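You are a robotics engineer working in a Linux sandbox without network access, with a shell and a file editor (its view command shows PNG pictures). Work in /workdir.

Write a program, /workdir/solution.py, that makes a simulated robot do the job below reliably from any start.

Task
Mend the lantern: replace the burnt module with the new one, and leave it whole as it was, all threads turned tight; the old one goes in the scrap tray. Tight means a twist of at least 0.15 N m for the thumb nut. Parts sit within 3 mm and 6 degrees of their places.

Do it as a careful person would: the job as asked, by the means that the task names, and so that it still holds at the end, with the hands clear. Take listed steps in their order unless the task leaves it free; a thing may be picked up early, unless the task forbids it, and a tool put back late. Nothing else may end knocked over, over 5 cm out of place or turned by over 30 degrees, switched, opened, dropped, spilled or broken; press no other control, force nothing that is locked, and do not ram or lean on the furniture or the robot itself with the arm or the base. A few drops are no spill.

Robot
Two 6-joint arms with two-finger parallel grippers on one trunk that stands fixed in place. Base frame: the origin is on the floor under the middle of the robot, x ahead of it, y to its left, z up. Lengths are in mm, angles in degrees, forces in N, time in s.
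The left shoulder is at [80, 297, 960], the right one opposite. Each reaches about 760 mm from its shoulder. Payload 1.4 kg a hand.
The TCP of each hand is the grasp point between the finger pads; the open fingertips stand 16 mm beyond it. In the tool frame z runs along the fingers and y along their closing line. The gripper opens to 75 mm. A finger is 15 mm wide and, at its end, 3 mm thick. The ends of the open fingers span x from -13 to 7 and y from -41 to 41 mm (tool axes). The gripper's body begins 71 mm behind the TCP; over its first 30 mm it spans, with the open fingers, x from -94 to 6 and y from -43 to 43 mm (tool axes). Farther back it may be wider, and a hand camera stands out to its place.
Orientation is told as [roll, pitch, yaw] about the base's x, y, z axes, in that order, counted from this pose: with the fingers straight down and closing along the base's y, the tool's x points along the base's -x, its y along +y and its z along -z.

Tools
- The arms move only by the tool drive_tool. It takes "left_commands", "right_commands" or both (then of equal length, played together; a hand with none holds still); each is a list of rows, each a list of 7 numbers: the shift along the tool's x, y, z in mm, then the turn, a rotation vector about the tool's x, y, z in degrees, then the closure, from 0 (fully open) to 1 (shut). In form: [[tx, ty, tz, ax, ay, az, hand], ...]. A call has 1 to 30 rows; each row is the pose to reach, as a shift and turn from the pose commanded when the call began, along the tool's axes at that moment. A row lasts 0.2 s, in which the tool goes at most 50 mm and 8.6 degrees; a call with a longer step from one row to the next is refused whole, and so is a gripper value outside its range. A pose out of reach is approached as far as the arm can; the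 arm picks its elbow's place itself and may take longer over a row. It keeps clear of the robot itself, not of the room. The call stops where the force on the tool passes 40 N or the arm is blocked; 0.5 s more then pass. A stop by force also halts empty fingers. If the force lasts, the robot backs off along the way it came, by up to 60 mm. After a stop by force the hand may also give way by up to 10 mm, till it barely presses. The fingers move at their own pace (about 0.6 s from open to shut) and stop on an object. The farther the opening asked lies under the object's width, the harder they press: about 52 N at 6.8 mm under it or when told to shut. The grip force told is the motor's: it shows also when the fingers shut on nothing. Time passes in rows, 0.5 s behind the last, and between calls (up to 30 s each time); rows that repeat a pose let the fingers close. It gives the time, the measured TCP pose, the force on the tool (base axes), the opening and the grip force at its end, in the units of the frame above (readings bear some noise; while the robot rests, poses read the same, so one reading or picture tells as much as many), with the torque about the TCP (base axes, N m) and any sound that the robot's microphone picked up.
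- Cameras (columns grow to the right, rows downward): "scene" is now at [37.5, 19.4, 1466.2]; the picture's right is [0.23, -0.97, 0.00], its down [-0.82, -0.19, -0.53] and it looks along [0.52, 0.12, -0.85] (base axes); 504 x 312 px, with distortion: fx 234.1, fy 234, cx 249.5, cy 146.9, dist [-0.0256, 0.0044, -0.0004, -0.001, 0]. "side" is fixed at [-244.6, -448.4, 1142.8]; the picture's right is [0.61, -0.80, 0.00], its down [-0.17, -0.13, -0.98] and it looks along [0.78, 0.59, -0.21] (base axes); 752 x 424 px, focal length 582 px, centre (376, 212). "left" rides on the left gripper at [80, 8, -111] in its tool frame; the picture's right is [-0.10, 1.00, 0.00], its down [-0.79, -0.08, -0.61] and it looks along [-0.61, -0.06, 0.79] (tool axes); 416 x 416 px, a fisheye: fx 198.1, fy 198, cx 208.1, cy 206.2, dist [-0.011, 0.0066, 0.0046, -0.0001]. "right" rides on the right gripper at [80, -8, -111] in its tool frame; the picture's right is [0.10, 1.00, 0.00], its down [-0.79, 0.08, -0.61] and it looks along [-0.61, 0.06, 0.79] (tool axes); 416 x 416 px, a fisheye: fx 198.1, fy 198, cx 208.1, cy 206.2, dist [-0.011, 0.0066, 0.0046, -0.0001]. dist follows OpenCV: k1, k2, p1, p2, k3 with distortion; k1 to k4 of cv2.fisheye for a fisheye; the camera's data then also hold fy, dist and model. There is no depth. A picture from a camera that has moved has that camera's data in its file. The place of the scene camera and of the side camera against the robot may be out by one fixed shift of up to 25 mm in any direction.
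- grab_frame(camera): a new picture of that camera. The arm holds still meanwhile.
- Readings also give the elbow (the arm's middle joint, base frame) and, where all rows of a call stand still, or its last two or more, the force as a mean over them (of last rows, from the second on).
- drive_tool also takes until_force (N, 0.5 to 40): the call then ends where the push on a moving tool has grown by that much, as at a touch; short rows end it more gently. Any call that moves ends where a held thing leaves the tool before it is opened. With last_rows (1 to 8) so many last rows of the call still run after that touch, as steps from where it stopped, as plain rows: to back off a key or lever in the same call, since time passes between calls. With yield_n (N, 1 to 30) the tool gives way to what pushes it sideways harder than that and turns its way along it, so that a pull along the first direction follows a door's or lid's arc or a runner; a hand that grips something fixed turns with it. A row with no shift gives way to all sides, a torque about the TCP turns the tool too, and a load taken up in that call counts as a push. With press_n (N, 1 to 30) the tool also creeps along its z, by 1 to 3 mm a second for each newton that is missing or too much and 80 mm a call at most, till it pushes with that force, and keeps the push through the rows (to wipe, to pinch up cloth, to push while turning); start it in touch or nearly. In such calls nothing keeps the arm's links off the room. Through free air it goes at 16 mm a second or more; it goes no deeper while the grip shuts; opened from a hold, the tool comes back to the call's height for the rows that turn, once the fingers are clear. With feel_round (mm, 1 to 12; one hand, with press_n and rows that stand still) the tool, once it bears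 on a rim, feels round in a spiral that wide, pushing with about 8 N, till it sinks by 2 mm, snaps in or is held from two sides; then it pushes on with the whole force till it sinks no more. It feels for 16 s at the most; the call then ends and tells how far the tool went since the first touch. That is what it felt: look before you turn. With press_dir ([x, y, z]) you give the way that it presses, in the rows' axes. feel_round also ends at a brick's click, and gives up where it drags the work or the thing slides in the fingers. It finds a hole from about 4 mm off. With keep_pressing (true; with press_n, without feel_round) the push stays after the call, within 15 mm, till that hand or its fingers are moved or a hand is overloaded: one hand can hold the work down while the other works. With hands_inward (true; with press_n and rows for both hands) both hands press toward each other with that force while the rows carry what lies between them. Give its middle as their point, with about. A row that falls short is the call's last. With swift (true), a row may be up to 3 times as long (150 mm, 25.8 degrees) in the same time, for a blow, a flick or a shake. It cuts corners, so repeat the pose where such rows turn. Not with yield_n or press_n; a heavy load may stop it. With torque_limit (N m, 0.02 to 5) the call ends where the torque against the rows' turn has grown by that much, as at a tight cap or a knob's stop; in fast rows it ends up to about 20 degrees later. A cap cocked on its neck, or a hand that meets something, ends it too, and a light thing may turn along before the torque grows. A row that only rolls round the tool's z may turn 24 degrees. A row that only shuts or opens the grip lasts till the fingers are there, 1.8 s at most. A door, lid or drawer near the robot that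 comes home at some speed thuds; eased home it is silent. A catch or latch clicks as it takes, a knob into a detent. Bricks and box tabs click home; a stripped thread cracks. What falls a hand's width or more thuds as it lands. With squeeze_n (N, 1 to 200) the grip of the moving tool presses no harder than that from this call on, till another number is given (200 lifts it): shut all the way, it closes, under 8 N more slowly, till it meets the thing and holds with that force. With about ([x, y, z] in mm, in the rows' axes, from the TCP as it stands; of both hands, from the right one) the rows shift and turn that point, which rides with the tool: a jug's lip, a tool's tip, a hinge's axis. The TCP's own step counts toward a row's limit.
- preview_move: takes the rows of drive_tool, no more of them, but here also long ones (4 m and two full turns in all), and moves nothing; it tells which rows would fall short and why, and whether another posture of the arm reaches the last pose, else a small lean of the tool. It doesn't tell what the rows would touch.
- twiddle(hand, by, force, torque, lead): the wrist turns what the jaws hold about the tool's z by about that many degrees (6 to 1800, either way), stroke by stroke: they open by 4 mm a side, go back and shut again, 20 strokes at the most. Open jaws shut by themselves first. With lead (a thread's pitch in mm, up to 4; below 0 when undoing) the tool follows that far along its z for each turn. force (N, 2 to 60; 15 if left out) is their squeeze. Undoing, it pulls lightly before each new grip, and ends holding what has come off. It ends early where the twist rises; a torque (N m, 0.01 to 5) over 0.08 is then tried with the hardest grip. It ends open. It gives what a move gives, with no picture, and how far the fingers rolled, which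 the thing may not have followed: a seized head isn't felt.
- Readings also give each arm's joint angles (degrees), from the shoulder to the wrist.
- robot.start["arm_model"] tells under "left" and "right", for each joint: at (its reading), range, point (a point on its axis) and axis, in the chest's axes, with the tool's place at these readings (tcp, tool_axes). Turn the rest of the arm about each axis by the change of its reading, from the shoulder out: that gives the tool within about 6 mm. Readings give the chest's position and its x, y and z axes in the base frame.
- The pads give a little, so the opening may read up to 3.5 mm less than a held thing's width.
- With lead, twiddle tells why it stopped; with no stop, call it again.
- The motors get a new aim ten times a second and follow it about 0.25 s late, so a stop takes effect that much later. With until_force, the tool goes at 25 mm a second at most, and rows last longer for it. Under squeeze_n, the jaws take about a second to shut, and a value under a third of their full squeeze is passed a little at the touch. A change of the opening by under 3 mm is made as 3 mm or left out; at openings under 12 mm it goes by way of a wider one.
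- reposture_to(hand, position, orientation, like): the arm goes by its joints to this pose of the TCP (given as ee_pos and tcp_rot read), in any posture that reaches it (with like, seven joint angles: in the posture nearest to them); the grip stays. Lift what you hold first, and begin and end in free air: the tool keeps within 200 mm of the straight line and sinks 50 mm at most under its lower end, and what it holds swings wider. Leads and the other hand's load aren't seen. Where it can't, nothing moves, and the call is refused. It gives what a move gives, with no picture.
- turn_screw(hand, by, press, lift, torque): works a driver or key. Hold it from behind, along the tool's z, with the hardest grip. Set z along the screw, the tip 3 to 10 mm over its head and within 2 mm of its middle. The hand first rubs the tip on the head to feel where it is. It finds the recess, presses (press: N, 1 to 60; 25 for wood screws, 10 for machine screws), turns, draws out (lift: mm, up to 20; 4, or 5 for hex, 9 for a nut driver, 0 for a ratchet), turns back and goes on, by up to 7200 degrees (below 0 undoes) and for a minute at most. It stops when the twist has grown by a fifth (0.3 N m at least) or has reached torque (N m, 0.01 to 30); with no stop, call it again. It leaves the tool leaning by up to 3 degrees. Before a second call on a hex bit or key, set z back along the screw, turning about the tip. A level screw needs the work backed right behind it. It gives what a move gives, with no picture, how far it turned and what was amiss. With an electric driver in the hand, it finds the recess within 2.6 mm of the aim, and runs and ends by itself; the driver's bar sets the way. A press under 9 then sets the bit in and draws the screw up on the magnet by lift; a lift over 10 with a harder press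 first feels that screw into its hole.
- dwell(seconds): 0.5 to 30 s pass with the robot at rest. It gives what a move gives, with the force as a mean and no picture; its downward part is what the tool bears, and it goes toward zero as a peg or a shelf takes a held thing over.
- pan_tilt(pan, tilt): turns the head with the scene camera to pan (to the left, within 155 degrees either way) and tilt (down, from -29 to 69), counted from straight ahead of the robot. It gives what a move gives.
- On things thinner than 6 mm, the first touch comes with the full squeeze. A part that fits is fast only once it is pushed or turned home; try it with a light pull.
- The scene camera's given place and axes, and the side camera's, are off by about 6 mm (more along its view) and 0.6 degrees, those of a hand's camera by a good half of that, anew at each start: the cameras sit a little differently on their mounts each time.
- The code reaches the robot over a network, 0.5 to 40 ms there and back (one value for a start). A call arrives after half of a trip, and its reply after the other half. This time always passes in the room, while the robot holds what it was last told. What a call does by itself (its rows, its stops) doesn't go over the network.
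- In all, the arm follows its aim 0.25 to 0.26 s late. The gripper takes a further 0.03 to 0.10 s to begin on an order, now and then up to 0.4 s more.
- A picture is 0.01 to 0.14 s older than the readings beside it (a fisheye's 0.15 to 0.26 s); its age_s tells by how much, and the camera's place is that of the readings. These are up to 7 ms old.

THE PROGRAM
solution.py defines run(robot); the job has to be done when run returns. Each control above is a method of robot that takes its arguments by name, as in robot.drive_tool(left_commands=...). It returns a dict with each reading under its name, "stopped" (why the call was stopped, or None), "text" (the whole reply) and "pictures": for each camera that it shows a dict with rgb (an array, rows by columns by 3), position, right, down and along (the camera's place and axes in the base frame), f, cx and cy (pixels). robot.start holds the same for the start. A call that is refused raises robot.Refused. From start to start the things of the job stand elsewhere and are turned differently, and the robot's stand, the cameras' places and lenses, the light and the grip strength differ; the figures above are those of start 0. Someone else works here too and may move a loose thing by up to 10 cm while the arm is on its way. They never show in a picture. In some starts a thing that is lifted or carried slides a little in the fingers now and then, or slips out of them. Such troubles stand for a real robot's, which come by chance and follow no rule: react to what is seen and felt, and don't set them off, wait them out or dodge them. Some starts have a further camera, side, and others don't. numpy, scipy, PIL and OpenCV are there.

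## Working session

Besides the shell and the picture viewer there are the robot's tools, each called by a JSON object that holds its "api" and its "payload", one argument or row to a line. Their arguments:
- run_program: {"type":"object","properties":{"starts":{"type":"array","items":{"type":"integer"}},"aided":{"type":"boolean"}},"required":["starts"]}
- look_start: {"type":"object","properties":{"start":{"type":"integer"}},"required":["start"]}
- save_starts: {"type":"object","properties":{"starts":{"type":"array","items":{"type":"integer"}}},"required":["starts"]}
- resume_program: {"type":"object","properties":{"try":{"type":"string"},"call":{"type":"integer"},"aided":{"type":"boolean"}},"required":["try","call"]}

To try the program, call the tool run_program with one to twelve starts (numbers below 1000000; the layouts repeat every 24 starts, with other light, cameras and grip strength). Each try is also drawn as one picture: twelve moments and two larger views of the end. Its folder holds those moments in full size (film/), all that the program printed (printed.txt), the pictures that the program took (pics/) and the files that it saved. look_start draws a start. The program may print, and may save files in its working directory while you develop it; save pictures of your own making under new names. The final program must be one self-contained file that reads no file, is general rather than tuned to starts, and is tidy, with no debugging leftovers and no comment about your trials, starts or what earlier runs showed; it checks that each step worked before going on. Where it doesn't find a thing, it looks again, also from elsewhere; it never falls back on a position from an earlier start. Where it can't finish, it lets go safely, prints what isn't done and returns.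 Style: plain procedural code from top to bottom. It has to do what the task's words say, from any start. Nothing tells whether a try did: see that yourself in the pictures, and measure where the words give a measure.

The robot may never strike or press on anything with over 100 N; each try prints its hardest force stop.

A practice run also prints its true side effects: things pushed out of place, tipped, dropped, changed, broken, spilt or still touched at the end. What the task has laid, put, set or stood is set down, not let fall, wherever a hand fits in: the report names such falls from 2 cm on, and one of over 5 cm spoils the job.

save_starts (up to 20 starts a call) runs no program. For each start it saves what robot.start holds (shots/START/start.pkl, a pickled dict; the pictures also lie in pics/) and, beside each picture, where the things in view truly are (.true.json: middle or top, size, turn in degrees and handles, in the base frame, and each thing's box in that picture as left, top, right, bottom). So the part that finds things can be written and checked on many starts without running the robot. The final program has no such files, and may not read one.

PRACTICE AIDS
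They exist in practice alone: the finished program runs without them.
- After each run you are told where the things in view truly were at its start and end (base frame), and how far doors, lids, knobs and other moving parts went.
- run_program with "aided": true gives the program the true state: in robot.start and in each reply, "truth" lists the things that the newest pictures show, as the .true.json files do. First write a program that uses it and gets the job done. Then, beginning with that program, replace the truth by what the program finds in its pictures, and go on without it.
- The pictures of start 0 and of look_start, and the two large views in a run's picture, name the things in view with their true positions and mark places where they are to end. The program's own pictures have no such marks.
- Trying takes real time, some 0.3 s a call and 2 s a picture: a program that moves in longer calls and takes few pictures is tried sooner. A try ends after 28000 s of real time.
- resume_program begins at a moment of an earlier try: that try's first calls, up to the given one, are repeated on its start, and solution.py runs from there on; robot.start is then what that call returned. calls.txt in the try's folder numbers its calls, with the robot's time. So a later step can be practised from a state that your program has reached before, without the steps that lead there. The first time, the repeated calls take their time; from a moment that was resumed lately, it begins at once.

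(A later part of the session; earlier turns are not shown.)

```bash
cd /workdir; cat src/0_head.py src/a_geo.py src/b_arm.py
```

```text
"""Mends the lantern."""
from types import SimpleNamespace as Box

import cv2
import numpy as np
from scipy.spatial.transform import Rotation

FINGERS_DOWN = np.diag([-1.0, 1.0, -1.0])
JOINTS = [0, 1, 3, 4, 5, 6]
JOINT_FRICTION = np.array([0.2, 0.7, 0.48, 0.38, 0.45, 0.4])
GEAR_PLAY = np.array([0.2, 0, 0, 0, 0, 0.7])
WRIST_TIPPING = -0.5
FULL_OPENING = 75.0
FINGER = np.array([(-34.8, 1.2, -17.9), (-18.6, 0.1, 0.5), (-9.1, 0.1, 11.4), (-4.7, 0.0, 15.4), (4.5, 0.25, 16.0),
                   (5.5, 2.7, 15.9), (5.4, 7.65, -11.25), (5.2, 19.4, -38.7), (5.75, 23.55, -50.3)])
GRIPPER_EDGE = np.array([(5, y, -58) for y in range(-60, 61, 20)] + [(5, 90, -110), (60, 60, -200), (60, -60, -200), (5, -90, -110)], float)


class Trouble(Exception):
    pass


# ---------------------------------------------------------------- geometry

def turn(vector):
    """Rotation matrix of a rotation vector in degrees."""
    return cv2.Rodrigues(np.radians(np.asarray(vector, float)))[0]


def turn_of(matrix):
    return Rotation.from_matrix(matrix).as_rotvec(degrees=True)


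def pose(place=(0, 0, 0), axes=None):
    T = np.eye(4)
    T[:3, 3] = place
    if axes is not None:
        T[:3, :3] = axes
    return T


def upright(x, y, z, yaw=0.0):
    return pose([x, y, z], turn([0, 0, yaw]))


def inv(T):
    return pose(-T[:3, :3].T @ T[:3, 3], T[:3, :3].T)


def put(T, points):
    return np.asarray(points, float) @ T[:3, :3].T + T[:3, 3]


def squared(matrix):
    u, _, v = np.linalg.svd(matrix)
    return u @ v


def wrap(angle, period=360.0):
    return (angle + period / 2) % period - period / 2


def bearing(vector):
    return float(np.degrees(np.arctan2(vector[1], vector[0])))


def yaw_of(T):
    return bearing(T[:2, 0])


def tilt_of(T):
    return float(np.degrees(np.arccos(np.clip(T[2, 2], -1, 1))))


def tool_pose(place, yaw, lean=0.0):
    """The tool pointing down, its fingertips leaning forward by lean."""
    return pose(place, turn([0, 0, yaw]) @ turn([0, -lean, 0]) @ FINGERS_DOWN)


def tool_yaw(T):
    return wrap(bearing(T[:2, 1]) - 90)


def between(A, B, share):
    return pose(A[:3, 3] + share * (B[:3, 3] - A[:3, 3]),
                turn(share * turn_of(B[:3, :3] @ A[:3, :3].T)) @ A[:3, :3])


def ramp(value, zero, one):
    return np.clip((value - zero) / (one - zero), 0, 1).astype(np.float32)


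def prism(rings, at=(0, 0)):
    """Corner points of a convex solid, from rings of (z, half length, half width, corner radius)."""
    angle = np.radians(np.concatenate([np.linspace(0, 90, 10) + 90 * i for i in range(4)]))
    sx, sy = np.repeat([1, -1, -1, 1], 10), np.repeat([1, 1, -1, -1], 10)
    return np.vstack([np.column_stack([at[0] + sx * (a - r) + r * np.cos(angle),
                                       at[1] + sy * (b - r) + r * np.sin(angle), np.full(40, z)])
                      for z, a, b, r in rings])


def lathe(rings, at=(0, 0)):
    """Corner points of a convex round solid, from rings of (z, radius)."""
    return prism([(z, r, r, r) for z, r in rings], at)


# ---------------------------------------------------------------- the arm

def make_arm(job, side):
    model = job.robot.start["arm_model"][side]
    chest = np.array(job.reading["chest position"], float)
    axes = np.array(model["axis"], float)[JOINTS]
    raw = job.robot.start["pictures"][side]
    arm = Box(side=side, axes=axes / np.linalg.norm(axes, axis=1)[:, None],
              points=np.array(model["point"], float)[JOINTS] + chest,
              at=np.array(model["at"], float)[JOINTS], limits=np.array(model["range"], float)[JOINTS],
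              home=pose(model["tcp"] + chest, squared(np.array(model["tool_axes"], float).T)),
              offset=np.zeros(6), friction=JOINT_FRICTION.copy(), sense=np.zeros(6), bias=np.zeros(6), closure=0.0)
    arm.mount = inv(read_pose(job, arm)) @ camera_place(raw)
    arm.command = forward(arm, joints(job, arm))
    return arm


def read_pose(job, arm):
    angles = Rotation.from_euler("xyz", job.reading[arm.side + "_tcp_rot"], degrees=True)
    return pose(job.reading[arm.side + "_ee_pos"], angles.as_matrix() @ FINGERS_DOWN)


def joints(job, arm):
    """The joint readings, refined by the finer reading of the tool's place."""
    coarse = np.array(job.reading[arm.side + "_joint angles"], float)[JOINTS]
    T, jacobian = forward(arm, coarse, True)
    miss = read_pose(job, arm)[:3, 3] - T[:3, 3]
    lever = np.radians(jacobian[:3])
    return coarse + np.linalg.solve(lever.T @ lever + 10 * np.eye(6), lever.T @ miss)


def opening(job, arm):
    return float(job.reading[arm.side + "_opening"])


def forward(arm, q, with_jacobian=False):
    T, axes, points = np.eye(4), [], []
    for axis, point, angle in zip(arm.axes, arm.points, q - arm.at):
        axes.append(T[:3, :3] @ axis)
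        points.append(put(T, point))
        R = turn(axis * angle)
        T = T @ pose(point - R @ point, R)
    T = T @ arm.home
    if with_jacobian:
        return T, np.vstack([np.cross(axes, T[:3, 3] - np.array(points)).T, np.transpose(axes)])
    return T


def inverse(arm, T, seed=None):
    """Joint angles for a tool pose, or None if there are none."""
    if seed is None:
        way = bearing(T[:2, 3] - arm.points[0, :2])
        first = way * arm.axes[0, 2]
        seed = [first, 40, 75, 65, 90, -wrap(tool_yaw(T) - way) * arm.axes[0, 2] * (arm.side == "right") +
                wrap(tool_yaw(T) - way) * (arm.side == "left")]
    q = np.array(seed, float)
    for _ in range(25):
        now, jacobian = forward(arm, q, True)
        miss = np.r_[T[:3, 3] - now[:3, 3], cv2.Rodrigues(T[:3, :3] @ now[:3, :3].T)[0][:, 0]]
        step = np.degrees(np.linalg.lstsq(jacobian, miss, rcond=None)[0])
        q += step * min(1, 20 / (np.abs(step).max() + 1e-9))
        if np.abs(step).max() < 0.02:
            return q
    return None


def slack(arm, q, sense):
    """What the gears' play adds to the joint readings: some links trail their motors, and the wrist tips over."""
    play = -sense * GEAR_PLAY
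    play[4] = WRIST_TIPPING * (0.7 * np.tanh(q[5] / 15) + 0.3 * np.sin(np.radians(q[5])))
    return play


def true_joints(job, arm):
    q = joints(job, arm)
    return q + arm.offset + slack(arm, q, arm.sense)


def true_pose(job, arm):
    return forward(arm, true_joints(job, arm))


def send(job, arm, poses, closures, **options):
    """Drives through commanded poses; returns False if the robot cut the move short."""
    steps, last, limit = [], arm.command, 3 if options.get("swift") else 1
    for T, closure in zip(poses, closures):
        gap = inv(last) @ T
        count = int(max(np.linalg.norm(gap[:3, 3]) / 49, np.linalg.norm(turn_of(gap[:3, :3])) / 8.5) / limit) + 1
        steps += [(between(last, T, (i + 1) / count), closure) for i in range(count)]
        last = T
    for first in range(0, len(steps), 30):
        chunk, origin = steps[first:first + 30], inv(arm.command)
        rows = [[*(origin @ T)[:3, 3].tolist(), *turn_of((origin @ T)[:3, :3]).tolist(), float(closure)]
                for T, closure in chunk]
        job.reading = job.robot.drive_tool(**{arm.side + "_commands": rows}, **options)
        arm.command, arm.closure = chunk[-1]
        trace(job, arm, rows)
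        if job.reading["stopped"] or "short by" in job.reading["text"]:
            arm.command = forward(arm, joints(job, arm))
            return False
    return True


def follow(job, arm, path, closures=None, learn=False, **options):
    """Moves the true tool along a path, leading each joint by what its friction holds back."""
    last = true_joints(job, arm)
    lead, sense, poses = np.zeros(6), arm.sense, []
    for T in path:
        q = inverse(arm, T, last)
        if q is None:
            raise Trouble("a pose is out of the arm's reach")
        moves = np.abs(q - last) > 0.04
        lead, sense = np.where(moves, np.sign(q - last), lead), np.where(moves, np.sign(q - last), sense)
        last = np.where(moves, q, last)
        q = q - arm.offset - slack(arm, q, sense)
        poses.append(forward(arm, np.clip(q + arm.bias + lead * arm.friction, *(arm.limits.T + [[0.3], [-0.3]]))))
    arm.sense = sense
    whole = send(job, arm, poses, [arm.closure] * len(path) if closures is None else closures, **options)
    arm.miss = q - joints(job, arm)
    if learn and whole:
        miss = np.clip(arm.miss, -0.6, 0.6) * np.abs(lead)
        arm.bias += 0.2 * miss
        arm.friction = np.clip(arm.friction + 0.15 * miss * lead, 0.3 * JOINT_FRICTION, 2 * JOINT_FRICTION)
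    return whole


def line(A, B, step=35.0):
    count = int(max(np.linalg.norm(B[:3, 3] - A[:3, 3]) / step, np.linalg.norm(turn_of(B[:3, :3] @ A[:3, :3].T)) / 7.5)) + 1
    return [between(A, B, (i + 1) / count) for i in range(count)]


def move(job, arm, T, width=None, step=35.0, rest=1, learn=True, **options):
    path = line(true_pose(job, arm), T, step) + [T] * rest
    closure = arm.closure if width is None else 1 - width / FULL_OPENING
    return follow(job, arm, path, [closure] * len(path), learn, **options)


def set_grip(job, arm, width, rows=1, **options):
    return send(job, arm, [arm.command] * rows, [1 - width / FULL_OPENING] * rows, **options)
```

```bash
cd /workdir; cat src/c_cam.py w/dev.py w/mk.sh w/ehead.py w/e3.py
```

```text
# ---------------------------------------------------------------- pictures

def camera_place(raw):
    return pose(raw["position"], squared(np.column_stack([raw["right"], raw["down"], raw["along"]])))


def develop(raw):
    """A picture with its lens, and maps that tell how far each pixel is of a colour."""
    rgb = cv2.GaussianBlur(raw["rgb"].astype(np.float32), (0, 0), 0.6)
    pic = Box(rgb=rgb, raw=raw["rgb"], focal=np.array([raw["f"], raw.get("fy", raw["f"])]), centre=np.array([raw["cx"], raw["cy"]]),
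              lens=np.array(raw.get("dist", np.zeros(5))), fisheye=raw.get("model") == "fisheye",
              place=camera_place(raw))
    r, g, b = np.moveaxis(rgb, 2, 0)
    total = r + g + b + 12
    pic.green = ramp((g - r) / total, 0.04, 0.10)
    pic.orange = ramp((r - g) / total, 0.07, 0.15) * ramp((g - b) / total, 0.03, 0.08) * ramp(total, 90, 130)
    pic.level = np.median(g[pic.green > 0.9]) if (pic.green > 0.9).any() else 130.0
    pic.dark = ramp(np.maximum(r, g) / pic.level, 0.85, 0.65) * (1 - pic.green) * (1 - pic.orange)
    pic.coloured = np.maximum(pic.green, pic.orange)
    return pic


def project(pic, points):
    """Pixels of points in the camera's frame."""
    x, y, z, k = points[..., 0], points[..., 1], points[..., 2], pic.lens
    if pic.fisheye:
        radius = np.hypot(x, y) + 1e-9
        angle = np.arctan2(radius, z)
        s = angle * angle
        scale = angle * (1 + s * (k[0] + s * (k[1] + s * (k[2] + s * k[3])))) / radius
        u, v = x * scale, y * scale
    else:
        x, y = x / np.maximum(z, 1), y / np.maximum(z, 1)
        s = np.minimum(x * x + y * y, 4)
        scale = 1 + s * (k[0] + s * (k[1] + s * k[4]))
        u = x * scale + 2 * k[2] * x * y + k[3] * (s + 2 * x * x)
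        v = y * scale + k[2] * (s + 2 * y * y) + 2 * k[3] * x * y
    return np.stack([u, v], -1) * pic.focal + pic.centre


def sample(image, pixels):
    grid = np.atleast_2d(pixels).astype(np.float32)
    grid = grid[None] if grid.ndim == 2 else grid
    values = cv2.remap(image, grid[..., 0], grid[..., 1], cv2.INTER_LINEAR, borderMode=cv2.BORDER_CONSTANT)
    return values[0] if np.ndim(pixels) < 3 else values


def paint(pic, pixels, grow=0):
    mask = np.zeros(pic.rgb.shape[:2], np.uint8)
    polygon = [np.round(np.clip(pixels, -2000, 2000) * 8).astype(np.int32)]
    cv2.fillPoly(mask, polygon, 1, shift=3)
    if grow:
        cv2.polylines(mask, polygon, True, 1, 2 * grow, shift=3)
    return mask.astype(np.float32)


def outline(pic, T, solid):
    """Points along the silhouette of a convex solid, their pixels and their outward normals."""
    points = put(T, solid)
    ahead = points.mean(0) / np.linalg.norm(points.mean(0))
    across = np.cross([0, 1, 0], ahead)
    across /= np.linalg.norm(across)
    flat = np.column_stack([points @ across, points @ np.cross(ahead, across)]) / np.maximum(points @ ahead, 1)[:, None]
    hull = cv2.convexHull((flat * 1000).astype(np.float32), returnPoints=False)[:, 0]
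    hull = np.r_[hull, hull[0]]
    length = np.r_[0, np.cumsum(np.linalg.norm(np.diff(project(pic, points[hull]), axis=0), axis=1) + 1e-6)]
    marks = np.linspace(0, length[-1], int(np.clip(length[-1] / 2.5, 24, 300)), endpoint=False)
    rim = np.column_stack([np.interp(marks, length, solid[hull, i]) for i in range(3)])
    pixels = project(pic, put(T, rim))
    return rim, pixels, normals_of(np.roll(pixels, -1, 0) - np.roll(pixels, 1, 0))


def normals_of(tangents):
    return np.column_stack([tangents[:, 1], -tangents[:, 0]]) / (np.linalg.norm(tangents, axis=1)[:, None] + 1e-9)


def find_edges(pic, pixels, normals, inside, outside, reach):
    """Along each normal, the place where the one colour gives way to the other, and its trust."""
    along = np.arange(-reach - 3, reach + 3.01, 0.5)
    grid = pixels[:, None] + along[None, :, None] * normals[:, None]
    colour, count = sample(pic.rgb, grid), len(along) - 12
    match = sample(inside, grid)[:, 1:1 + count] * sample(outside, grid)[:, 11:11 + count]
    slope = np.linalg.norm(colour[:, 8:8 + count] - colour[:, 4:4 + count], axis=2)
    best = (match * slope / (1 + (along[6:-6] / (reach + 1)) ** 2)).argmax(1)
    each = np.arange(len(pixels))
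    window = colour[each[:, None], best[:, None] + np.arange(13)]
    beyond = window[:, 10:].mean(1)
    contrast = window[:, :3].mean(1) - beyond
    share = np.einsum("ijk,ik->ij", window - beyond[:, None], contrast) / ((contrast ** 2).sum(1)[:, None] + 1e-6)
    fine = 0.5 * (share[:, 3:10].sum(1) - 3.5)
    trust = match[each, best] * ramp(np.linalg.norm(contrast, axis=1), 15, 40) * (np.abs(fine) < 1.2)
    return pixels + (along[6 + best] + fine)[:, None] * normals, trust


def fit_edges(pic, place_of, measure, spread, reaches):
    """Fits the numbers x so that the model at place_of(x) lies on the picture's edges.

    measure(T, reach) gives model points, edge pixels, normals and trust; spread is how far each number may stray.
    """
    x, prior = np.zeros(len(spread)), np.diag(0.5 / np.asarray(spread, float) ** 2)
    for reach in reaches:
        points, edges, normals, trust = measure(place_of(x), reach)

        def misses(values):
            return ((project(pic, put(place_of(values), points)) - edges) * normals).sum(1)

        for width in (reach, reach / 3, reach / 4):
            miss = misses(x)
            slopes = np.column_stack([(misses(x + 0.01 * unit) - miss) / 0.01 for unit in np.eye(len(x))])
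            weight = trust / (1 + (miss / width) ** 2)
            normal = slopes.T @ (slopes * weight[:, None]) + prior
            x = x - np.linalg.solve(normal, slopes.T @ (weight * miss) + prior @ x)
    miss = misses(x)
    return Box(x=x, T=place_of(x), support=float((trust * (np.abs(miss) < 0.8)).sum()), count=len(miss),
               rms=float(np.sqrt((weight * miss ** 2).sum() / (weight.sum() + 1e-9))),
               doubt=np.sqrt(0.5 * np.diag(np.linalg.inv(normal))))


def solid_edges(pic, T, faces, reach, hidden=None):
    """Edges of solids given as (points, colour inside, colour outside, weight), the nearer ones last."""
    cover = np.zeros(pic.rgb.shape[:2], np.float32) if hidden is None else hidden
    found = []
    for solid, inside, outside, weight in reversed(faces):
        rim, pixels, normals = outline(pic, T, solid)
        if weight:
            edges, trust = find_edges(pic, pixels, normals, getattr(pic, inside), getattr(pic, outside), reach)
            found.append((rim, edges, normals, weight * trust * (sample(cover, pixels) < 0.5)))
        cover = np.maximum(cover, paint(pic, pixels, 2))
    return [np.concatenate(column) for column in zip(*found)]


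def finger_edge(width):
    """Points along both fingers' outlines in the tool's frame, and the way the outline runs there."""
    counts = [10, 8, 4, 2, 2, 10, 14, 5]
    points = np.vstack([a + np.outer((np.arange(n) + 0.5) / n, b - a) for a, b, n in zip(FINGER, FINGER[1:], counts)])
    ways = np.repeat(np.diff(FINGER, axis=0), counts, 0)
    points, mirror = points + [0, width / 2, 0], np.array([1, -1, 1])
    return np.vstack([points, points * mirror]), np.vstack([ways, -ways * mirror])


def finger_mask(pic, arm, width):
    """Where the gripper hides the room in its own camera."""
    seen = inv(arm.mount)
    mask = paint(pic, project(pic, put(seen, GRIPPER_EDGE)), 2)
    for side in (1, -1):
        rim = np.vstack([[-70, 0, -50], FINGER, [5, 30, -70], [5, 0, -75]]) + [0, width / 2, 0]
        mask = np.maximum(mask, paint(pic, project(pic, put(seen, rim * [1, side, 1])), 2))
    return mask


def look(job, arm):
    """A picture from the hand's camera, with the tool's pose as far as it is known."""
    reply = job.robot.grab_frame(camera=arm.side)
    pic = develop(reply["pictures"][arm.side])
    pic.tool, pic.width = true_pose(job, arm), opening(job, arm)
    pic.place = pic.tool @ arm.mount
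    pic.hidden = finger_mask(pic, arm, pic.width)
    keep(job, arm, reply, pic)
    return pic


def fit_mount(arm, pic):
    """Finds how the camera sits on the hand from the outline of the open fingers."""
    points, ways = finger_edge(pic.width)
    nominal = arm.mount[:3, :3]
    place = np.array([80, 8 if arm.side == "left" else -8, -111.3])

    def measure(T, reach):
        pixels = project(pic, put(T, points))
        normals = normals_of(project(pic, put(T, points + 0.01 * ways)) - pixels)
        edges, trust = find_edges(pic, pixels, normals, pic.dark, pic.coloured, reach)
        return points, edges, normals, trust

    return fit_edges(pic, lambda x: inv(pose(place + x[:3], turn(x[3:]) @ nominal)), measure,
                     [4, 4, 4, 0.3, 0.3, 0.3], (14, 9, 6, 4, 3, 2))


# development helpers, appended to the library for experiments
import pickle, time, os
np.set_printoptions(precision=2,suppress=True,linewidth=190)
_LOG=[None,0,0]
def say(*a):
    if _LOG[0] is None: _LOG[0]=open('log.txt','w')
    print(*[round(float(v),2) if isinstance(v,(float,np.floating)) else v for v in a],file=_LOG[0],flush=True)
def trace(job,arm,rows):
    r=job.reading;h=arm.side;_LOG[1]+=1
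    extra=[l for l in r['text'].split('\n') if not l.startswith(('left_','right_','t:','chest','head','left joints','right joints'))]
    T=true_pose(job,arm)
    say('  .',_LOG[1],'t',r['t'],len(rows),h[0],T[:3,3].round(1),round(tool_yaw(T),1),'F',r[h+'_ft_force'],r[h+'_wrist_torque'],'o',r[h+'_opening'],r[h+'_grasp_force'],extra or '')
def keep(job,arm,reply,pic):
    _LOG[1]+=1;_LOG[2]=_LOG[1];job.truth=reply.get('truth',[])
    os.makedirs('k',exist_ok=True);pic.n=_LOG[1]
    pickle.dump(dict(raw=list(reply['pictures'].values())[0],truth=job.truth,reading=job.reading,arm=arm and dict(vars(arm)),tool=getattr(pic,'tool',None),width=getattr(pic,'width',None)),open('k/%03d.pkl'%_LOG[1],'wb'))
def truth(job,*names):
    for t in job.truth:
        if t['name'] in names and 'centre' in t: say('      TRUE',t['name'],t['centre'],t['yaw'],t['tilt'],t['foot_top_z'])
def save_state(job,name='state'):
    pickle.dump({k:v for k,v in vars(job).items() if k!='robot'},open('%s.pkl'%name,'wb'));say('STATE',name,'after call',_LOG[1])
def load_state(robot,run,name='state'):
    job=Box(**pickle.load(open(f'/workdir/runs/{run}/{name}.pkl','rb')));job.robot=robot;return job
#!/bin/bash
# builds an experimental solution.py: library + dev helpers + experiment file
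cd /workdir; cat src/0_head.py src/[a-y]_*.py w/dev.py > w/lib.py; cat w/lib.py $1 > solution.py; python3 -m py_compile solution.py
BASE=prism([(z,62.03,36.2,23.9) for z in (6.5,44.5)])
HOOD=prism([(z,61.6,29.35,23.1) for z in (112.1,115.05)])
NUTS=[lathe([(121.1,12.05),(131,12.05)],(s*47,0)) for s in(-1,1)]
FACES=[(BASE,'orange','green',1),(HOOD,'orange','green',1),(NUTS[0],'dark','coloured',1),(NUTS[1],'dark','coloured',1)]
def locate(job,arm,W,faces=FACES,reaches=(14,8,5,3,2),keepW=False):
    pic=look(job,arm);T0=inv(pic.place)@W
    f=fit_edges(pic,lambda x:T0@pose([0,0,100])@pose(x[:3],turn(x[3:]))@pose([0,0,-100]),lambda T,r:solid_edges(pic,T,faces,r,pic.hidden),[20]*3+[5]*3,reaches)
    Tt=W@inv(f.T)@inv(arm.mount);q=true_joints(job,arm)
    arm.offset=arm.offset+inverse(arm,Tt,q)-q
    say('LOC',pic.n,f.rms,f.support,f.x,'off',arm.offset,'tool in L',put(inv(W),Tt[:3,3]),turn_of(Tt[:3,:3]@FINGERS_DOWN))
    return pic
BASE=prism([(z,62.03,36.2,23.9) for z in (6.5,44.5)])
HOOD=prism([(z,61.6,29.35,23.1) for z in (112.1,115.05)])
NUTS=[lathe([(121.1,12.05),(131,12.05)],(s*47,0)) for s in(-1,1)]
FACES=[(BASE,'orange','green',1),(HOOD,'orange','green',1),(NUTS[0],'dark','coloured',1),(NUTS[1],'dark','coloured',1)]
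def locate(job,arm,W,faces=FACES,reaches=(14,8,5,3,2),keepW=False):
    pic=look(job,arm);T0=inv(pic.place)@W
    f=fit_edges(pic,lambda x:T0@pose([0,0,100])@pose(x[:3],turn(x[3:]))@pose([0,0,-100]),lambda T,r:solid_edges(pic,T,faces,r,pic.hidden),[20]*3+[5]*3,reaches)
    Tt=W@inv(f.T)@inv(arm.mount);q=true_joints(job,arm)
    arm.offset=arm.offset+inverse(arm,Tt,q)-q
    say('LOC',pic.n,f.rms,f.support,f.x,'off',arm.offset,'tool in L',put(inv(W),Tt[:3,3]),turn_of(Tt[:3,:3]@FINGERS_DOWN))
    return pic
def down(job,arm,p,yaw,**k):
    move(job,arm,tool_pose(p,yaw),**k)
def park(job,arm,W,faces,spot,z,yaw,width):
    down(job,arm,[*true_pose(job,arm)[:2,3],935],tool_yaw(true_pose(job,arm)),step=15);look(job,arm)
    down(job,arm,[*spot,935],yaw);look(job,arm)
    down(job,arm,[*spot,z+15],yaw);locate(job,arm,W,faces)
    down(job,arm,[*spot,z-2],yaw,step=6,learn=False);locate(job,arm,W,faces)
    set_grip(job,arm,width);look(job,arm);truth(job,*ALL)
    down(job,arm,[*spot,z+40],yaw,step=15);look(job,arm)
    down(job,arm,[*spot,935],yaw)
ALL=('thumb nut','lantern base','lantern hood','lantern globe','cone reflector','burnt module')
def run(robot):
    job=Box(robot=robot,reading=robot.start);arm=job.arm=make_arm(job,'left');t0=time.time()
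    tr=[t for t in robot.start['truth'] if t['name']=='lantern base'][0]
    W=job.W=upright(*tr['centre'][:2],740,tr['yaw'])
    down(job,arm,[350,340,930],0)
    f=fit_mount(arm,look(job,arm));say(f.x,f.rms,f.support);arm.mount=inv(f.T)
    down(job,arm,put(W,[0,0,175]),0);locate(job,arm,W)
    for s,spot in((-1,(400,370)),(1,(440,380))):
        N=put(W,[47*s,0,0]);mid=bearing(N[:2]-[60,300]);a,b=mid-105,mid+105
        down(job,arm,N+[0,0,160],0,width=34);locate(job,arm,W)
        down(job,arm,N+[0,0,155],a,width=34);locate(job,arm,W)
        z=135.
        down(job,arm,N+[0,0,z],a,step=8);locate(job,arm,W);oa=arm.offset.copy()
        for k in range(12):
            dz=210/360 if k<11 else 0
            follow(job,arm,[tool_pose(N+[0,0,z],a)]*3+[tool_pose(N+[0,0,z+dz*i/13],a+210*i/13) for i in range(1,14)]+[tool_pose(N+[0,0,z+dz],b)],[1-18/75]*17,swift=True);z+=dz
            if k==11: break
            if k%3==0: locate(job,arm,W,FACES[:2]);truth(job,'thumb nut','lantern base');arm.offset=oa.copy()
            follow(job,arm,[tool_pose(N+[0,0,z],b)]*2+[tool_pose(N+[0,0,z],b-210*i/10) for i in range(1,11)]+[tool_pose(N+[0,0,z],a)],[1-34/75]*13,swift=True)
            if k%3==0: locate(job,arm,W,FACES[:2]);oa=arm.offset.copy()
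        locate(job,arm,W,FACES[:2]);truth(job,'thumb nut','lantern base')
        down(job,arm,N+[0,0,z+15],b,step=3,learn=False);locate(job,arm,W,FACES[:2]);truth(job,'thumb nut','lantern base')
        park(job,arm,W,FACES[:2],spot,759,0,40)
        save_state(job,'n%d'%s)
    say(time.time()-t0)
```

View /workdir/start0/pics/000_scene.png

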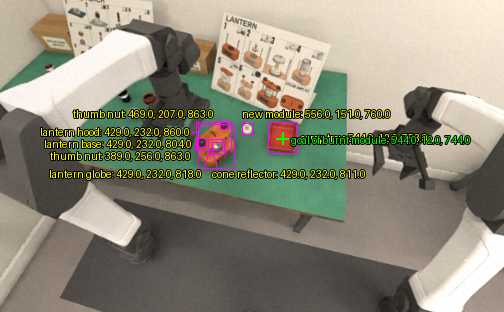

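View /workdir/start0/pics/000_side.png

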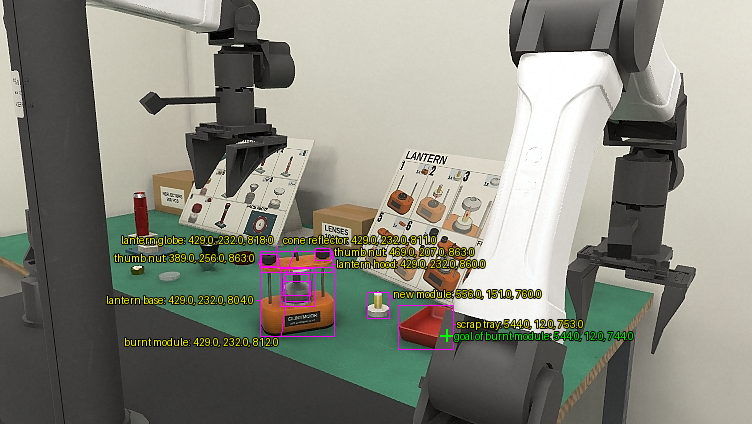

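```bash
cd /workdir; ls runs/008_start0; grep -v '^  \.' runs/008_start0/log.txt | head -90; python3 -c "
import json
for t in json.load(open('shots/0/pics/000_scene.true.json')) if isinstance(json.load(open('shots/0/pics/000_scene.true.json')),list) else [json.load(open('shots/0/pics/000_scene.true.json'))]: print(t)
"
```

```text
calls.txt
film
film.png
k
log.txt
n-1.pkl
n1.pkl
pics
printed.txt
solution.py
[ 3.82  0.75 -0.56 -0.21  0.09 -0.02] 0.14 89.47
LOC 4 0.17 175.0 [ 0.47 -2.81 -1.64 -2.   -0.98  1.53] off [ 1.07  0.41 -1.02  0.81  2.22 -0.46] tool in L [  2.1   -0.83 177.37] [ 2.08 -0.22 -1.84]
LOC 6 0.15 141.52 [ 2.56  0.21  0.56  0.03 -0.3   1.18] off [ 1.    0.35 -0.81  0.94  2.32 -1.71] tool in L [-48.12   1.47 159.74] [ 0.3   0.34 -1.42]
LOC 8 0.19 174.61 [-2.27  2.45  0.14  0.13  1.07  0.19] off [ 1.21 -0.36  0.27 -0.43  1.9  -1.68] tool in L [-46.95  -3.18 153.13] [   0.11   -1.19 -112.68]
LOC 10 0.24 168.98 [-0.23  0.08 -0.9   0.09 -0.05  0.04] off [ 1.19 -0.34  0.   -0.11  1.83 -1.75] tool in L [-47.9   -0.32 135.43] [  -0.47    0.03 -112.56]
LOC 12 0.22 111.88 [ 1.11 -1.51  0.66  0.73 -0.39 -1.38] off [ 0.79  0.03 -0.33  0.56  1.41 -0.77] tool in L [-46.78  -0.01 135.81] [-0.06  0.81 98.37]
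      TRUE lantern base [429.0, 232.0, 804.0] -31.0 0 [740.0, 868.0]
      TRUE thumb nut [389.0, 256.0, 864.0] 177.0 0 [856.0, 871.0]
      TRUE thumb nut [469.0, 207.0, 863.0] -31.0 0 [856.0, 871.0]
LOC 14 0.22 115.74 [ 0.02 -0.14  0.31  0.05  0.16  0.19] off [ 1.07 -0.46  0.25 -0.39  1.74 -2.05] tool in L [-46.97   2.53 136.  ] [   0.81    0.24 -112.6 ]
LOC 20 0.22 112.63 [ 0.6  -2.17  0.75  0.63 -0.68 -0.94] off [ 0.7   0.34 -0.73  0.69  1.54 -1.48] tool in L [-45.4   -1.26 137.95] [ 0.09  1.67 97.7 ]
      TRUE lantern base [428.0, 232.0, 804.0] -31.0 0 [740.0, 868.0]
      TRUE thumb nut [388.0, 256.0, 866.0] 90.0 0 [858.0, 873.0]
      TRUE thumb nut [469.0, 208.0, 863.0] -31.0 0 [856.0, 871.0]
LOC 22 0.22 113.36 [-0.35 -0.23 -0.04 -0.03 -0.04  0.85] off [ 0.94 -0.45  0.23 -0.36  1.78 -3.02] tool in L [-47.06   3.25 137.99] [   0.78    0.7  -113.55]
LOC 28 0.21 108.77 [-1.7  -2.05  0.66  0.6  -0.63  0.55] off [ 0.6   1.05 -1.66  0.9   1.6  -3.92] tool in L [-45.89  -0.82 138.78] [ 0.38  1.69 96.6 ]
      TRUE lantern base [427.0, 233.0, 804.0] -28.0 0 [740.0, 868.0]
      TRUE thumb nut [386.0, 255.0, 867.0] 5.0 0 [860.0, 875.0]
      TRUE thumb nut [469.0, 211.0, 863.0] -28.0 0 [856.0, 871.0]
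LOC 30 0.23 113.37 [-1.52  0.87  0.44  0.26  0.18  1.83] off [ 0.69 -0.48  0.37 -0.58  1.47 -5.11] tool in L [-45.29   2.15 139.4 ] [   0.58    0.21 -114.19]
LOC 36 0.23 109.09 [-4.13 -3.43  0.91  0.34 -0.94  0.54] off [ 0.61  1.7  -2.49  1.07  1.68 -5.73] tool in L [-45.25  -1.31 141.9 ] [ 1.06  2.01 96.28]
      TRUE lantern base [426.0, 234.0, 804.0] -27.0 0 [740.0, 868.0]
      TRUE thumb nut [384.0, 255.0, 869.0] -82.0 0 [862.0, 877.0]
      TRUE thumb nut [468.0, 213.0, 863.0] -27.0 0 [856.0, 871.0]
LOC 38 0.22 105.92 [-1.88  0.28 -0.27 -0.32 -0.11  2.24] off [ 0.71 -0.38  0.21 -0.55  1.8  -7.34] tool in L [-45.12   3.65 142.27] [   1.23    0.79 -114.73]
LOC 42 0.24 26.97 [-24.31 -21.3   19.08   1.19   1.39  -5.98] off [-0.84  5.75 -2.71 -4.26  0.11 -2.89] tool in L [-28.72  23.98 121.57] [ -1.04  -0.49 102.45]
      TRUE lantern base [352.0, 287.0, 804.0] 149.0 0 [740.0, 868.0]
      TRUE thumb nut [392.0, 263.0, 869.0] -101.0 0 [862.0, 877.0]
      TRUE thumb nut [312.0, 312.0, 863.0] 149.0 0 [856.0, 871.0]
LOC 44 0.32 34.57 [-11.58 -16.53  32.72   2.38   6.66  -0.38] off [ -5.32   9.42   3.37 -18.1   -5.69  -6.77] tool in L [-39.32  18.63 117.7 ] [-7.72  0.97 97.75]
      TRUE lantern base [351.0, 284.0, 804.0] 146.0 0 [740.0, 868.0]
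      TRUE thumb nut [360.0, 253.0, 901.0] -107.0 1 [893.0, 909.0]
      TRUE thumb nut [312.0, 311.0, 863.0] 146.0 0 [856.0, 871.0]
LOC 50 0.34 23.72 [  0.42  26.97 -20.11   0.43   9.18  -3.27] off [ -4.26   0.39  17.11 -29.75 -11.74  -2.07] tool in L [-91.59  69.86  39.17] [-5.29 -7.69  3.06]
LOC 52 0.63 28.54 [-10.48  21.95 -41.39 -31.05  -0.43  -4.27] off [ 10.22 -21.71  32.85 -37.13  16.49  13.24] tool in L [-91.55  82.15 105.06] [ 26.53 -15.82   4.11]
      TRUE lantern base [351.0, 284.0, 804.0] 146.0 0 [740.0, 868.0]
      TRUE cone reflector [350.0, 285.0, 811.0] 144.0 0 [803.0, 819.0]
      TRUE lantern globe [351.0, 284.0, 818.0] 146.0 0 [786.0, 850.0]
      TRUE lantern hood [351.0, 284.0, 860.0] 146.0 0 [844.0, 876.0]
      TRUE thumb nut [304.0, 539.0, 752.0] -105.0 172 [743.0, 762.0]
      TRUE thumb nut [312.0, 311.0, 863.0] 146.0 0 [856.0, 871.0]
      TRUE burnt module [351.0, 285.0, 812.0] 145.0 0 [792.0, 832.0]
STATE n-1 after call 57
LOC 59 0.51 29.76 [ -5.88  -5.12  32.1  -16.89  -9.55 -16.87] off [ 12.88 -10.14  21.7  -31.13  41.68  23.99] tool in L [143.8   75.06 129.32] [ 17.9  -26.38  12.18]
LOC 61 0.72 0.82 [ 7.44 11.8  17.79 -0.15  1.96  5.72] off [ 14.67 -14.75  32.81 -39.57  40.81  20.14] tool in L [ 68.74  -9.25 138.8 ] [   7.02  -10.09 -116.59]
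LOC 63 0.54 5.72 [  6.5   -0.05  -0.31  -0.69  -9.53 -13.1 ] off [ 13.6   -2.33  14.57 -24.15  45.41  31.61] tool in L [ 95.33  33.42 127.95] [   6.75   -0.85 -102.59]
LOC 65 0.0 0.0 [0. 0. 0. 0. 0. 0.] off [ 13.6   -2.33  14.57 -24.15  45.41  31.61] tool in L [ 45.54  -1.64 135.  ] [-0.15  0.7  92.58]
      TRUE lantern base [351.0, 284.0, 804.0] 146.0 0 [740.0, 868.0]
      TRUE thumb nut [310.0, 542.0, 747.0] -123.0 180 [740.0, 755.0]
      TRUE thumb nut [312.0, 311.0, 863.0] 146.0 0 [856.0, 871.0]
LOC 67 0.0 0.0 [0. 0. 0. 0. 0. 0.] off [ 13.6   -2.33  14.57 -24.15  45.41  31.61] tool in L [ 33.97  -0.44 134.87] [   0.38    0.69 -103.6 ]
LOC 73 0.0 0.0 [0. 0. 0. 0. 0. 0.] off [ 13.6   -2.33  14.57 -24.15  45.41  31.61] tool in L [ 45.67  -2.46 137.16] [-0.12  0.88 92.42]
      TRUE lantern base [351.0, 284.0, 804.0] 146.0 0 [740.0, 868.0]
      TRUE thumb nut [310.0, 542.0, 747.0] -123.0 180 [740.0, 755.0]
      TRUE thumb nut [312.0, 311.0, 863.0] 146.0 0 [856.0, 871.0]
LOC 75 0.0 0.0 [0. 0. 0. 0. 0. 0.] off [ 13.6   -2.33  14.57 -24.15  45.41  31.61] tool in L [ 34.65  -0.94 136.41] [   0.28    0.83 -103.69]
LOC 81 0.0 0.0 [0. 0. 0. 0. 0. 0.] off [ 13.6   -2.33  14.57 -24.15  45.41  31.61] tool in L [ 45.59  -1.81 138.97] [ 0.04  0.82 92.44]
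      TRUE lantern base [351.0, 284.0, 804.0] 146.0 0 [740.0, 868.0]
      TRUE thumb nut [310.0, 542.0, 747.0] -123.0 180 [740.0, 755.0]
      TRUE thumb nut [312.0, 311.0, 863.0] 146.0 0 [856.0, 871.0]
LOC 83 0.0 0.0 [0. 0. 0. 0. 0. 0.] off [ 13.6   -2.33  14.57 -24.15  45.41  31.61] tool in L [ 34.59  -0.85 138.82] [   0.3     0.83 -103.48]
LOC 89 0.0 0.0 [0. 0. 0. 0. 0. 0.] off [ 13.6   -2.33  14.57 -24.15  45.41  31.61] tool in L [ 47.32  -1.65 140.6 ] [-0.01  0.93 92.31]
      TRUE lantern base [351.0, 284.0, 804.0] 146.0 0 [740.0, 868.0]
      TRUE thumb nut [310.0, 542.0, 747.0] -123.0 180 [740.0, 755.0]
      TRUE thumb nut [312.0, 311.0, 863.0] 146.0 0 [856.0, 871.0]
LOC 91 0.0 0.0 [0. 0. 0. 0. 0. 0.] off [ 13.6   -2.33  14.57 -24.15  45.41  31.61] tool in L [ 35.37  -0.19 140.51] [   0.38    0.64 -103.61]
LOC 95 0.0 0.0 [0. 0. 0. 0. 0. 0.] off [ 13.6   -2.33  14.57 -24.15  45.41  31.61] tool in L [ 46.05  -2.14 141.39] [-0.18  0.69 92.39]
      TRUE lantern base [351.0, 284.0, 804.0] 146.0 0 [740.0, 868.0]
      TRUE thumb nut [310.0, 542.0, 747.0] -123.0 180 [740.0, 755.0]
      TRUE thumb nut [312.0, 311.0, 863.0] 146.0 0 [856.0, 871.0]
LOC 97 0.0 0.0 [0. 0. 0. 0. 0. 0.] off [ 13.6   -2.33  14.57 -24.15  45.41  31.61] tool in L [ 57.79   3.88 158.98] [-2.47 -1.67 91.69]
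      TRUE lantern base [351.0, 284.0, 804.0] 146.0 0 [740.0, 868.0]
      TRUE thumb nut [310.0, 542.0, 747.0] -123.0 180 [740.0, 755.0]
      TRUE thumb nut [312.0, 311.0, 863.0] 146.0 0 [856.0, 871.0]
LOC 103 0.0 0.0 [0. 0. 0. 0. 0. 0.] off [ 13.6   -2.33  14.57 -24.15  45.41  31.61] tool in L [-70.76 129.89  34.73] [0.04 0.51 0.37]
LOC 105 0.0 0.0 [0. 0. 0. 0. 0. 0.] off [ 13.6   -2.33  14.57 -24.15  45.41  31.61] tool in L [-68.9  132.26  16.47] [ 0.06  0.47 -0.24]
      TRUE lantern base [351.0, 284.0, 804.0] 146.0 0 [740.0, 868.0]
      TRUE cone reflector [350.0, 285.0, 811.0] 144.0 0 [803.0, 819.0]
      TRUE lantern globe [351.0, 284.0, 818.0] 146.0 0 [786.0, 850.0]
      TRUE lantern hood [351.0, 284.0, 860.0] 146.0 0 [844.0, 876.0]
      TRUE thumb nut [310.0, 542.0, 747.0] -123.0 180 [740.0, 755.0]
      TRUE thumb nut [312.0, 311.0, 863.0] 146.0 0 [856.0, 871.0]
      TRUE burnt module [351.0, 285.0, 812.0] 145.0 0 [792.0, 832.0]
STATE n1 after call 110
215.88
{'time_s': 0.0, 'things': [{'name': 'lantern base', 'centre': [429.0, 232.0, 804.0], 'size': [124.0, 72.0, 128.0], 'yaw': -31.0, 'tilt': 0, 'foot_top_z': [740.0, 868.0], 'box': [198, 124, 234, 168]}, {'name': 'new module', 'centre': [556.0, 151.0, 760.0], 'size': [40.0, 40.0, 40.0], 'yaw': 125.0, 'tilt': 0, 'foot_top_z': [740.0, 780.0], 'box': [242, 123, 252, 135]}, {'name': 'cone reflector', 'centre': [429.0, 232.0, 811.0], 'size': [46.0, 44.0, 16.0], 'yaw': -31.0, 'tilt': 0, 'foot_top_z': [803.0, 819.0], 'box': [212, 142, 222, 150]}, {'name': 'lantern globe', 'centre': [429.0, 232.0, 818.0], 'size': [57.0, 57.0, 64.0], 'yaw': -31.0, 'tilt': 0, 'foot_top_z': [786.0, 850.0], 'box': [208, 139, 224, 154]}, {'name': 'lantern hood', 'centre': [429.0, 232.0, 860.0], 'size': [122.0, 58.0, 31.0], 'yaw': -31.0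, 'tilt': 0, 'foot_top_z': [844.0, 875.0], 'box': [196, 122, 231, 150]}, {'name': 'thumb nut', 'centre': [389.0, 256.0, 863.0], 'size': [24.0, 24.0, 15.0], 'yaw': -31.0, 'tilt': 0, 'foot_top_z': [856.0, 871.0], 'box': [197, 138, 206, 147]}, {'name': 'thumb nut', 'centre': [469.0, 207.0, 863.0], 'size': [24.0, 24.0, 15.0], 'yaw': -31.0, 'tilt': 0, 'foot_top_z': [856.0, 871.0], 'box': [220, 121, 228, 129]}, {'name': 'burnt module', 'centre': [429.0, 232.0, 812.0], 'size': [40.0, 40.0, 40.0], 'yaw': -31.0, 'tilt': 0, 'foot_top_z': [792.0, 832.0]}, {'name': 'scrap tray', 'top': [544.0, 12.0, 744.0], 'size': [104.0, 84.0], 'yaw': -176.0}, {'name': 'scrap tray', 'centre': [544.0, 12.0, 753.0], 'size': [120.0, 100.0, 26.0], 'yaw': -176.0, 'tilt': 0, 'foot_top_z': [740.0, 766.0], 'box': [268, 122, 297, 153]}]}
```

```bash
cd /workdir; sed -n 1,75p runs/008_start0/log.txt | grep -v TRUE | cut -c1-220; ls runs/008_start0/pics | head -40; cat w/mont.py
```

```text
  . 1 t 1.6 5 l [349.1 340.1 928.8] 0.1 F [-2.3, 0.2, -0.2] [0.06, 0.05, 0.02] o 75.0 0.0 
[ 3.82  0.75 -0.56 -0.21  0.09 -0.02] 0.14 89.47
  . 3 t 3.1 5 l [429.6 230.6 915.7] -0.3 F [-4.3, 1.1, -1.5] [-0.05, -0.05, -0.01] o 75.0 0.1 
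LOC 4 0.17 175.0 [ 0.47 -2.81 -1.64 -2.   -0.98  1.53] off [ 1.07  0.41 -1.02  0.81  2.22 -0.46] tool in L [  2.1   -0.83 177.37] [ 2.08 -0.22 -1.84]
  . 5 t 4.3 3 l [390.  256.2 900. ] -0.2 F [5.4, -0.4, 0.4] [0.06, 0.08, 0.06] o 34.2 0.0 
LOC 6 0.15 141.52 [ 2.56  0.21  0.56  0.03 -0.3   1.18] off [ 1.    0.35 -0.81  0.94  2.32 -1.71] tool in L [-48.12   1.47 159.74] [ 0.3   0.34 -1.42]
  . 7 t 8.0 16 l [387.2 256.  894.1] -112.5 F [2.2, -1.3, 0.1] [0.02, 0.0, 0.01] o 34.2 0.1 
LOC 8 0.19 174.61 [-2.27  2.45  0.14  0.13  1.07  0.19] off [ 1.21 -0.36  0.27 -0.43  1.9  -1.68] tool in L [-46.95  -3.18 153.13] [   0.11   -1.19 -112.68]
  . 9 t 9.4 4 l [387.5 256.5 874.5] -112.5 F [0.0, -0.3, 2.0] [-0.03, 0.1, 0.04] o 34.2 0.0 
LOC 10 0.24 168.98 [-0.23  0.08 -0.9   0.09 -0.05  0.04] off [ 1.19 -0.34  0.   -0.11  1.83 -1.75] tool in L [-47.9   -0.32 135.43] [  -0.47    0.03 -112.56]
  . 11 t 13.4 17 l [389.2 254.9 876.2] 97.0 F [3.2, -1.0, -0.1] [0.03, -0.09, -0.03] o 22.6 29.9 
LOC 12 0.22 111.88 [ 1.11 -1.51  0.66  0.73 -0.39 -1.38] off [ 0.79  0.03 -0.33  0.56  1.41 -0.77] tool in L [-46.78  -0.01 135.81] [-0.06  0.81 98.37]
  . 13 t 16.6 13 l [390.  258.  876.4] -112.4 F [2.2, 0.4, -0.4] [0.02, 0.03, 0.01] o 33.4 0.0 
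LOC 14 0.22 115.74 [ 0.02 -0.14  0.31  0.05  0.16  0.19] off [ 1.07 -0.46  0.25 -0.39  1.74 -2.05] tool in L [-46.97   2.53 136.  ] [   0.81    0.24 -112.6 ]
  . 15 t 20.5 17 l [389.  253.3 876.8] 97.2 F [3.9, -0.9, -0.1] [-0.02, 0.05, -0.07] o 21.8 25.7 
  . 16 t 23.7 13 l [389.6 258.2 876.6] -112.6 F [2.5, -0.7, -0.8] [0.06, 0.01, 0.04] o 33.8 0.1 
  . 17 t 27.6 17 l [388.7 252.6 877.5] 97.4 F [3.0, -1.4, 0.7] [0.09, -0.1, -0.04] o 22.7 30.5 
  . 18 t 30.7 13 l [389.5 258.1 877.7] -112.4 F [2.8, -1.0, -0.3] [0.03, 0.04, 0.03] o 33.8 0.1 
  . 19 t 34.7 17 l [388.6 252.7 878.1] 96.8 F [2.3, -0.3, 0.0] [0.08, -0.21, 0.02] o 22.7 30.1 
LOC 20 0.22 112.63 [ 0.6  -2.17  0.75  0.63 -0.68 -0.94] off [ 0.7   0.34 -0.73  0.69  1.54 -1.48] tool in L [-45.4   -1.26 137.95] [ 0.09  1.67 97.7 ]
  . 21 t 37.8 13 l [389.5 258.5 877.9] -112.7 F [2.9, -0.5, 0.1] [0.08, 0.06, -0.01] o 33.8 0.1 
LOC 22 0.22 113.36 [-0.35 -0.23 -0.04 -0.03 -0.04  0.85] off [ 0.94 -0.45  0.23 -0.36  1.78 -3.02] tool in L [-47.06   3.25 137.99] [   0.78    0.7  -113.55]
  . 23 t 41.8 17 l [387.  253.1 878.7] 97.1 F [3.1, -0.4, 0.3] [0.09, 0.04, -0.05] o 21.8 25.9 
  . 24 t 44.9 13 l [389.4 257.4 878.4] -112.4 F [3.0, 0.4, -0.7] [0.0, 0.04, 0.0] o 33.8 0.1 
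  . 25 t 48.9 17 l [386.4 254.2 878.8] 97.3 F [2.0, 0.1, 0.5] [0.12, -0.03, -0.03] o 22.6 30.6 
  . 26 t 52.0 13 l [389.5 257.7 878.5] -112.6 F [3.7, 0.0, 0.0] [0.02, 0.02, 0.05] o 33.6 0.0 
  . 27 t 55.9 17 l [385.9 253.5 878.9] 97.2 F [3.3, -0.5, 1.0] [0.01, 0.04, -0.06] o 22.9 30.8 
LOC 28 0.21 108.77 [-1.7  -2.05  0.66  0.6  -0.63  0.55] off [ 0.6   1.05 -1.66  0.9   1.6  -3.92] tool in L [-45.89  -0.82 138.78] [ 0.38  1.69 96.6 ]
  . 29 t 59.1 13 l [389.7 257.3 880. ] -112.4 F [0.9, 0.2, -0.1] [0.04, -0.01, 0.07] o 33.9 0.0 
LOC 30 0.23 113.37 [-1.52  0.87  0.44  0.26  0.18  1.83] off [ 0.69 -0.48  0.37 -0.58  1.47 -5.11] tool in L [-45.29   2.15 139.4 ] [   0.58    0.21 -114.19]
  . 31 t 63.1 17 l [383.7 253.5 879.9] 97.0 F [0.5, 0.1, 1.3] [-0.03, -0.25, -0.05] o 21.8 25.7 
  . 32 t 66.2 13 l [389.5 257.9 880.4] -112.7 F [0.0, -0.2, -0.7] [-0.01, -0.06, -0.02] o 33.8 0.1 
  . 33 t 70.2 17 l [383.7 252.7 881.2] 96.7 F [1.9, -0.2, 1.4] [0.1, 0.05, -0.04] o 22.6 30.1 
  . 34 t 73.3 13 l [389.4 257.9 881.4] -112.6 F [2.0, -0.3, 0.0] [-0.01, 0.01, -0.01] o 33.6 0.0 
  . 35 t 77.2 17 l [383.3 253.1 882. ] 96.8 F [1.3, -0.7, 1.4] [0.09, -0.31, 0.03] o 23.0 31.8 
LOC 36 0.23 109.09 [-4.13 -3.43  0.91  0.34 -0.94  0.54] off [ 0.61  1.7  -2.49  1.07  1.68 -5.73] tool in L [-45.25  -1.31 141.9 ] [ 1.06  2.01 96.28]
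  . 37 t 80.4 13 l [389.8 258.4 881.9] -112.5 F [0.3, -0.1, -0.4] [0.02, 0.0, 0.05] o 33.9 0.1 
LOC 38 0.22 105.92 [-1.88  0.28 -0.27 -0.32 -0.11  2.24] off [ 0.71 -0.38  0.21 -0.55  1.8  -7.34] tool in L [-45.12   3.65 142.27] [   1.23    0.79 -114.73]
  . 39 t 84.4 17 l [381.8 252.3 882.6] 96.8 F [2.6, -1.1, 1.6] [0.02, 0.03, -0.02] o 21.8 29.7 
  . 40 t 87.5 13 l [389.9 258.  882.4] -112.8 F [2.7, -0.6, -0.3] [0.03, 0.04, 0.07] o 33.8 0.0 
  . 41 t 91.4 17 l [388.9 262.  881.8] 96.5 F [1.3, 0.9, 0.7] [0.14, 0.0, -0.28] o 21.4 25.7 
LOC 42 0.24 26.97 [-24.31 -21.3   19.08   1.19   1.39  -5.98] off [-0.84  5.75 -2.71 -4.26  0.11 -2.89] tool in L [-28.72  23.98 121.57] [ -1.04  -0.49 102.45]
  . 43 t 95.4 17 l [388.3 258.2 895.6] 97.5 F [1.9, 1.5, -0.5] [-0.02, -0.05, 0.01] o 21.4 24.7 
LOC 44 0.32 34.57 [-11.58 -16.53  32.72   2.38   6.66  -0.38] off [ -5.32   9.42   3.37 -18.1   -5.69  -6.77] tool in L [-39.32  18.63 117.7 ] [-7.72  0.97 97.75]
  . 45 t 97.4 7 l [405.7 268.2 934.6] 98.1 F [-2.4, 1.2, -1.6] [-0.06, -0.04, -0.04] o 21.4 25.2 
  . 47 t 101.1 16 l [409.2 372.3 932. ] 0.1 F [-3.1, -0.4, -1.7] [0.04, -0.02, 0.0] o 21.4 24.7 
  . 49 t 102.9 6 l [400.  369.1 774.7] -0.2 F [-0.2, -0.1, 1.2] [0.01, 0.05, 0.01] o 21.4 25.4 
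LOC 50 0.34 23.72 [  0.42  26.97 -20.11   0.43   9.18  -3.27] off [ -4.26   0.39  17.11 -29.75 -11.74  -2.07] tool in L [-91.59  69.86  39.17] [-5.29 -7.69  3.06]
  . 51 t 105.0 8 l [399.  367.9 758.2] -0.1 F [-3.7, -0.8, -0.2] [-0.01, -0.05, 0.04] o 21.4 25.7 
LOC 52 0.63 28.54 [-10.48  21.95 -41.39 -31.05  -0.43  -4.27] off [ 10.22 -21.71  32.85 -37.13  16.49  13.24] tool in L [-91.55  82.15 105.06] [ 26.53 -15.82   4.11]
  . 53 t 106.0 1 l [393.7 350.6 845.5] 8.4 F [-3.0, -1.0, 0.4] [-0.01, -0.02, 0.03] o 39.5 0.1 ['heard: thud']
000_left.json
000_left.png
000_right.json
000_right.png
000_scene.json
000_scene.png
000_side.json
000_side.png
002_left.json
002_left.png
004_left.json
004_left.png
006_left.json
006_left.png
009_left.json
009_left.png
011_left.json
011_left.png
014_left.json
014_left.png
016_left.json
016_left.png
025_left.json
025_left.png
027_left.json
027_left.png
036_left.json
036_left.png
038_left.json
038_left.png
047_left.json
047_left.png
049_left.json
049_left.png
055_left.json
055_left.png
057_left.json
057_left.png
060_left.json
060_left.png
import sys,glob
from PIL import Image, ImageDraw
# usage: mont.py out cols scale x0,y0,x1,y1 files...
out,cols,sc,box=sys.argv[1],int(sys.argv[2]),float(sys.argv[3]),sys.argv[4]
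fs=sys.argv[5:]
ims=[]
for f in fs:
    im=Image.open(f).convert('RGB')
    if box!='-': im=im.crop(tuple(map(int,box.split(','))))
    im=im.resize((int(im.width*sc),int(im.height*sc)),Image.BICUBIC)
    ImageDraw.Draw(im).text((3,3),f.split('/')[-1],fill=(255,255,0))
    ims.append(im)
w=max(i.width for i in ims);h=max(i.height for i in ims)
W=Image.new('RGB',(w*cols,h*((len(ims)+cols-1)//cols)))
for k,im in enumerate(ims): W.paste(im,(w*(k%cols),h*(k//cols)))
W.save(out)
```

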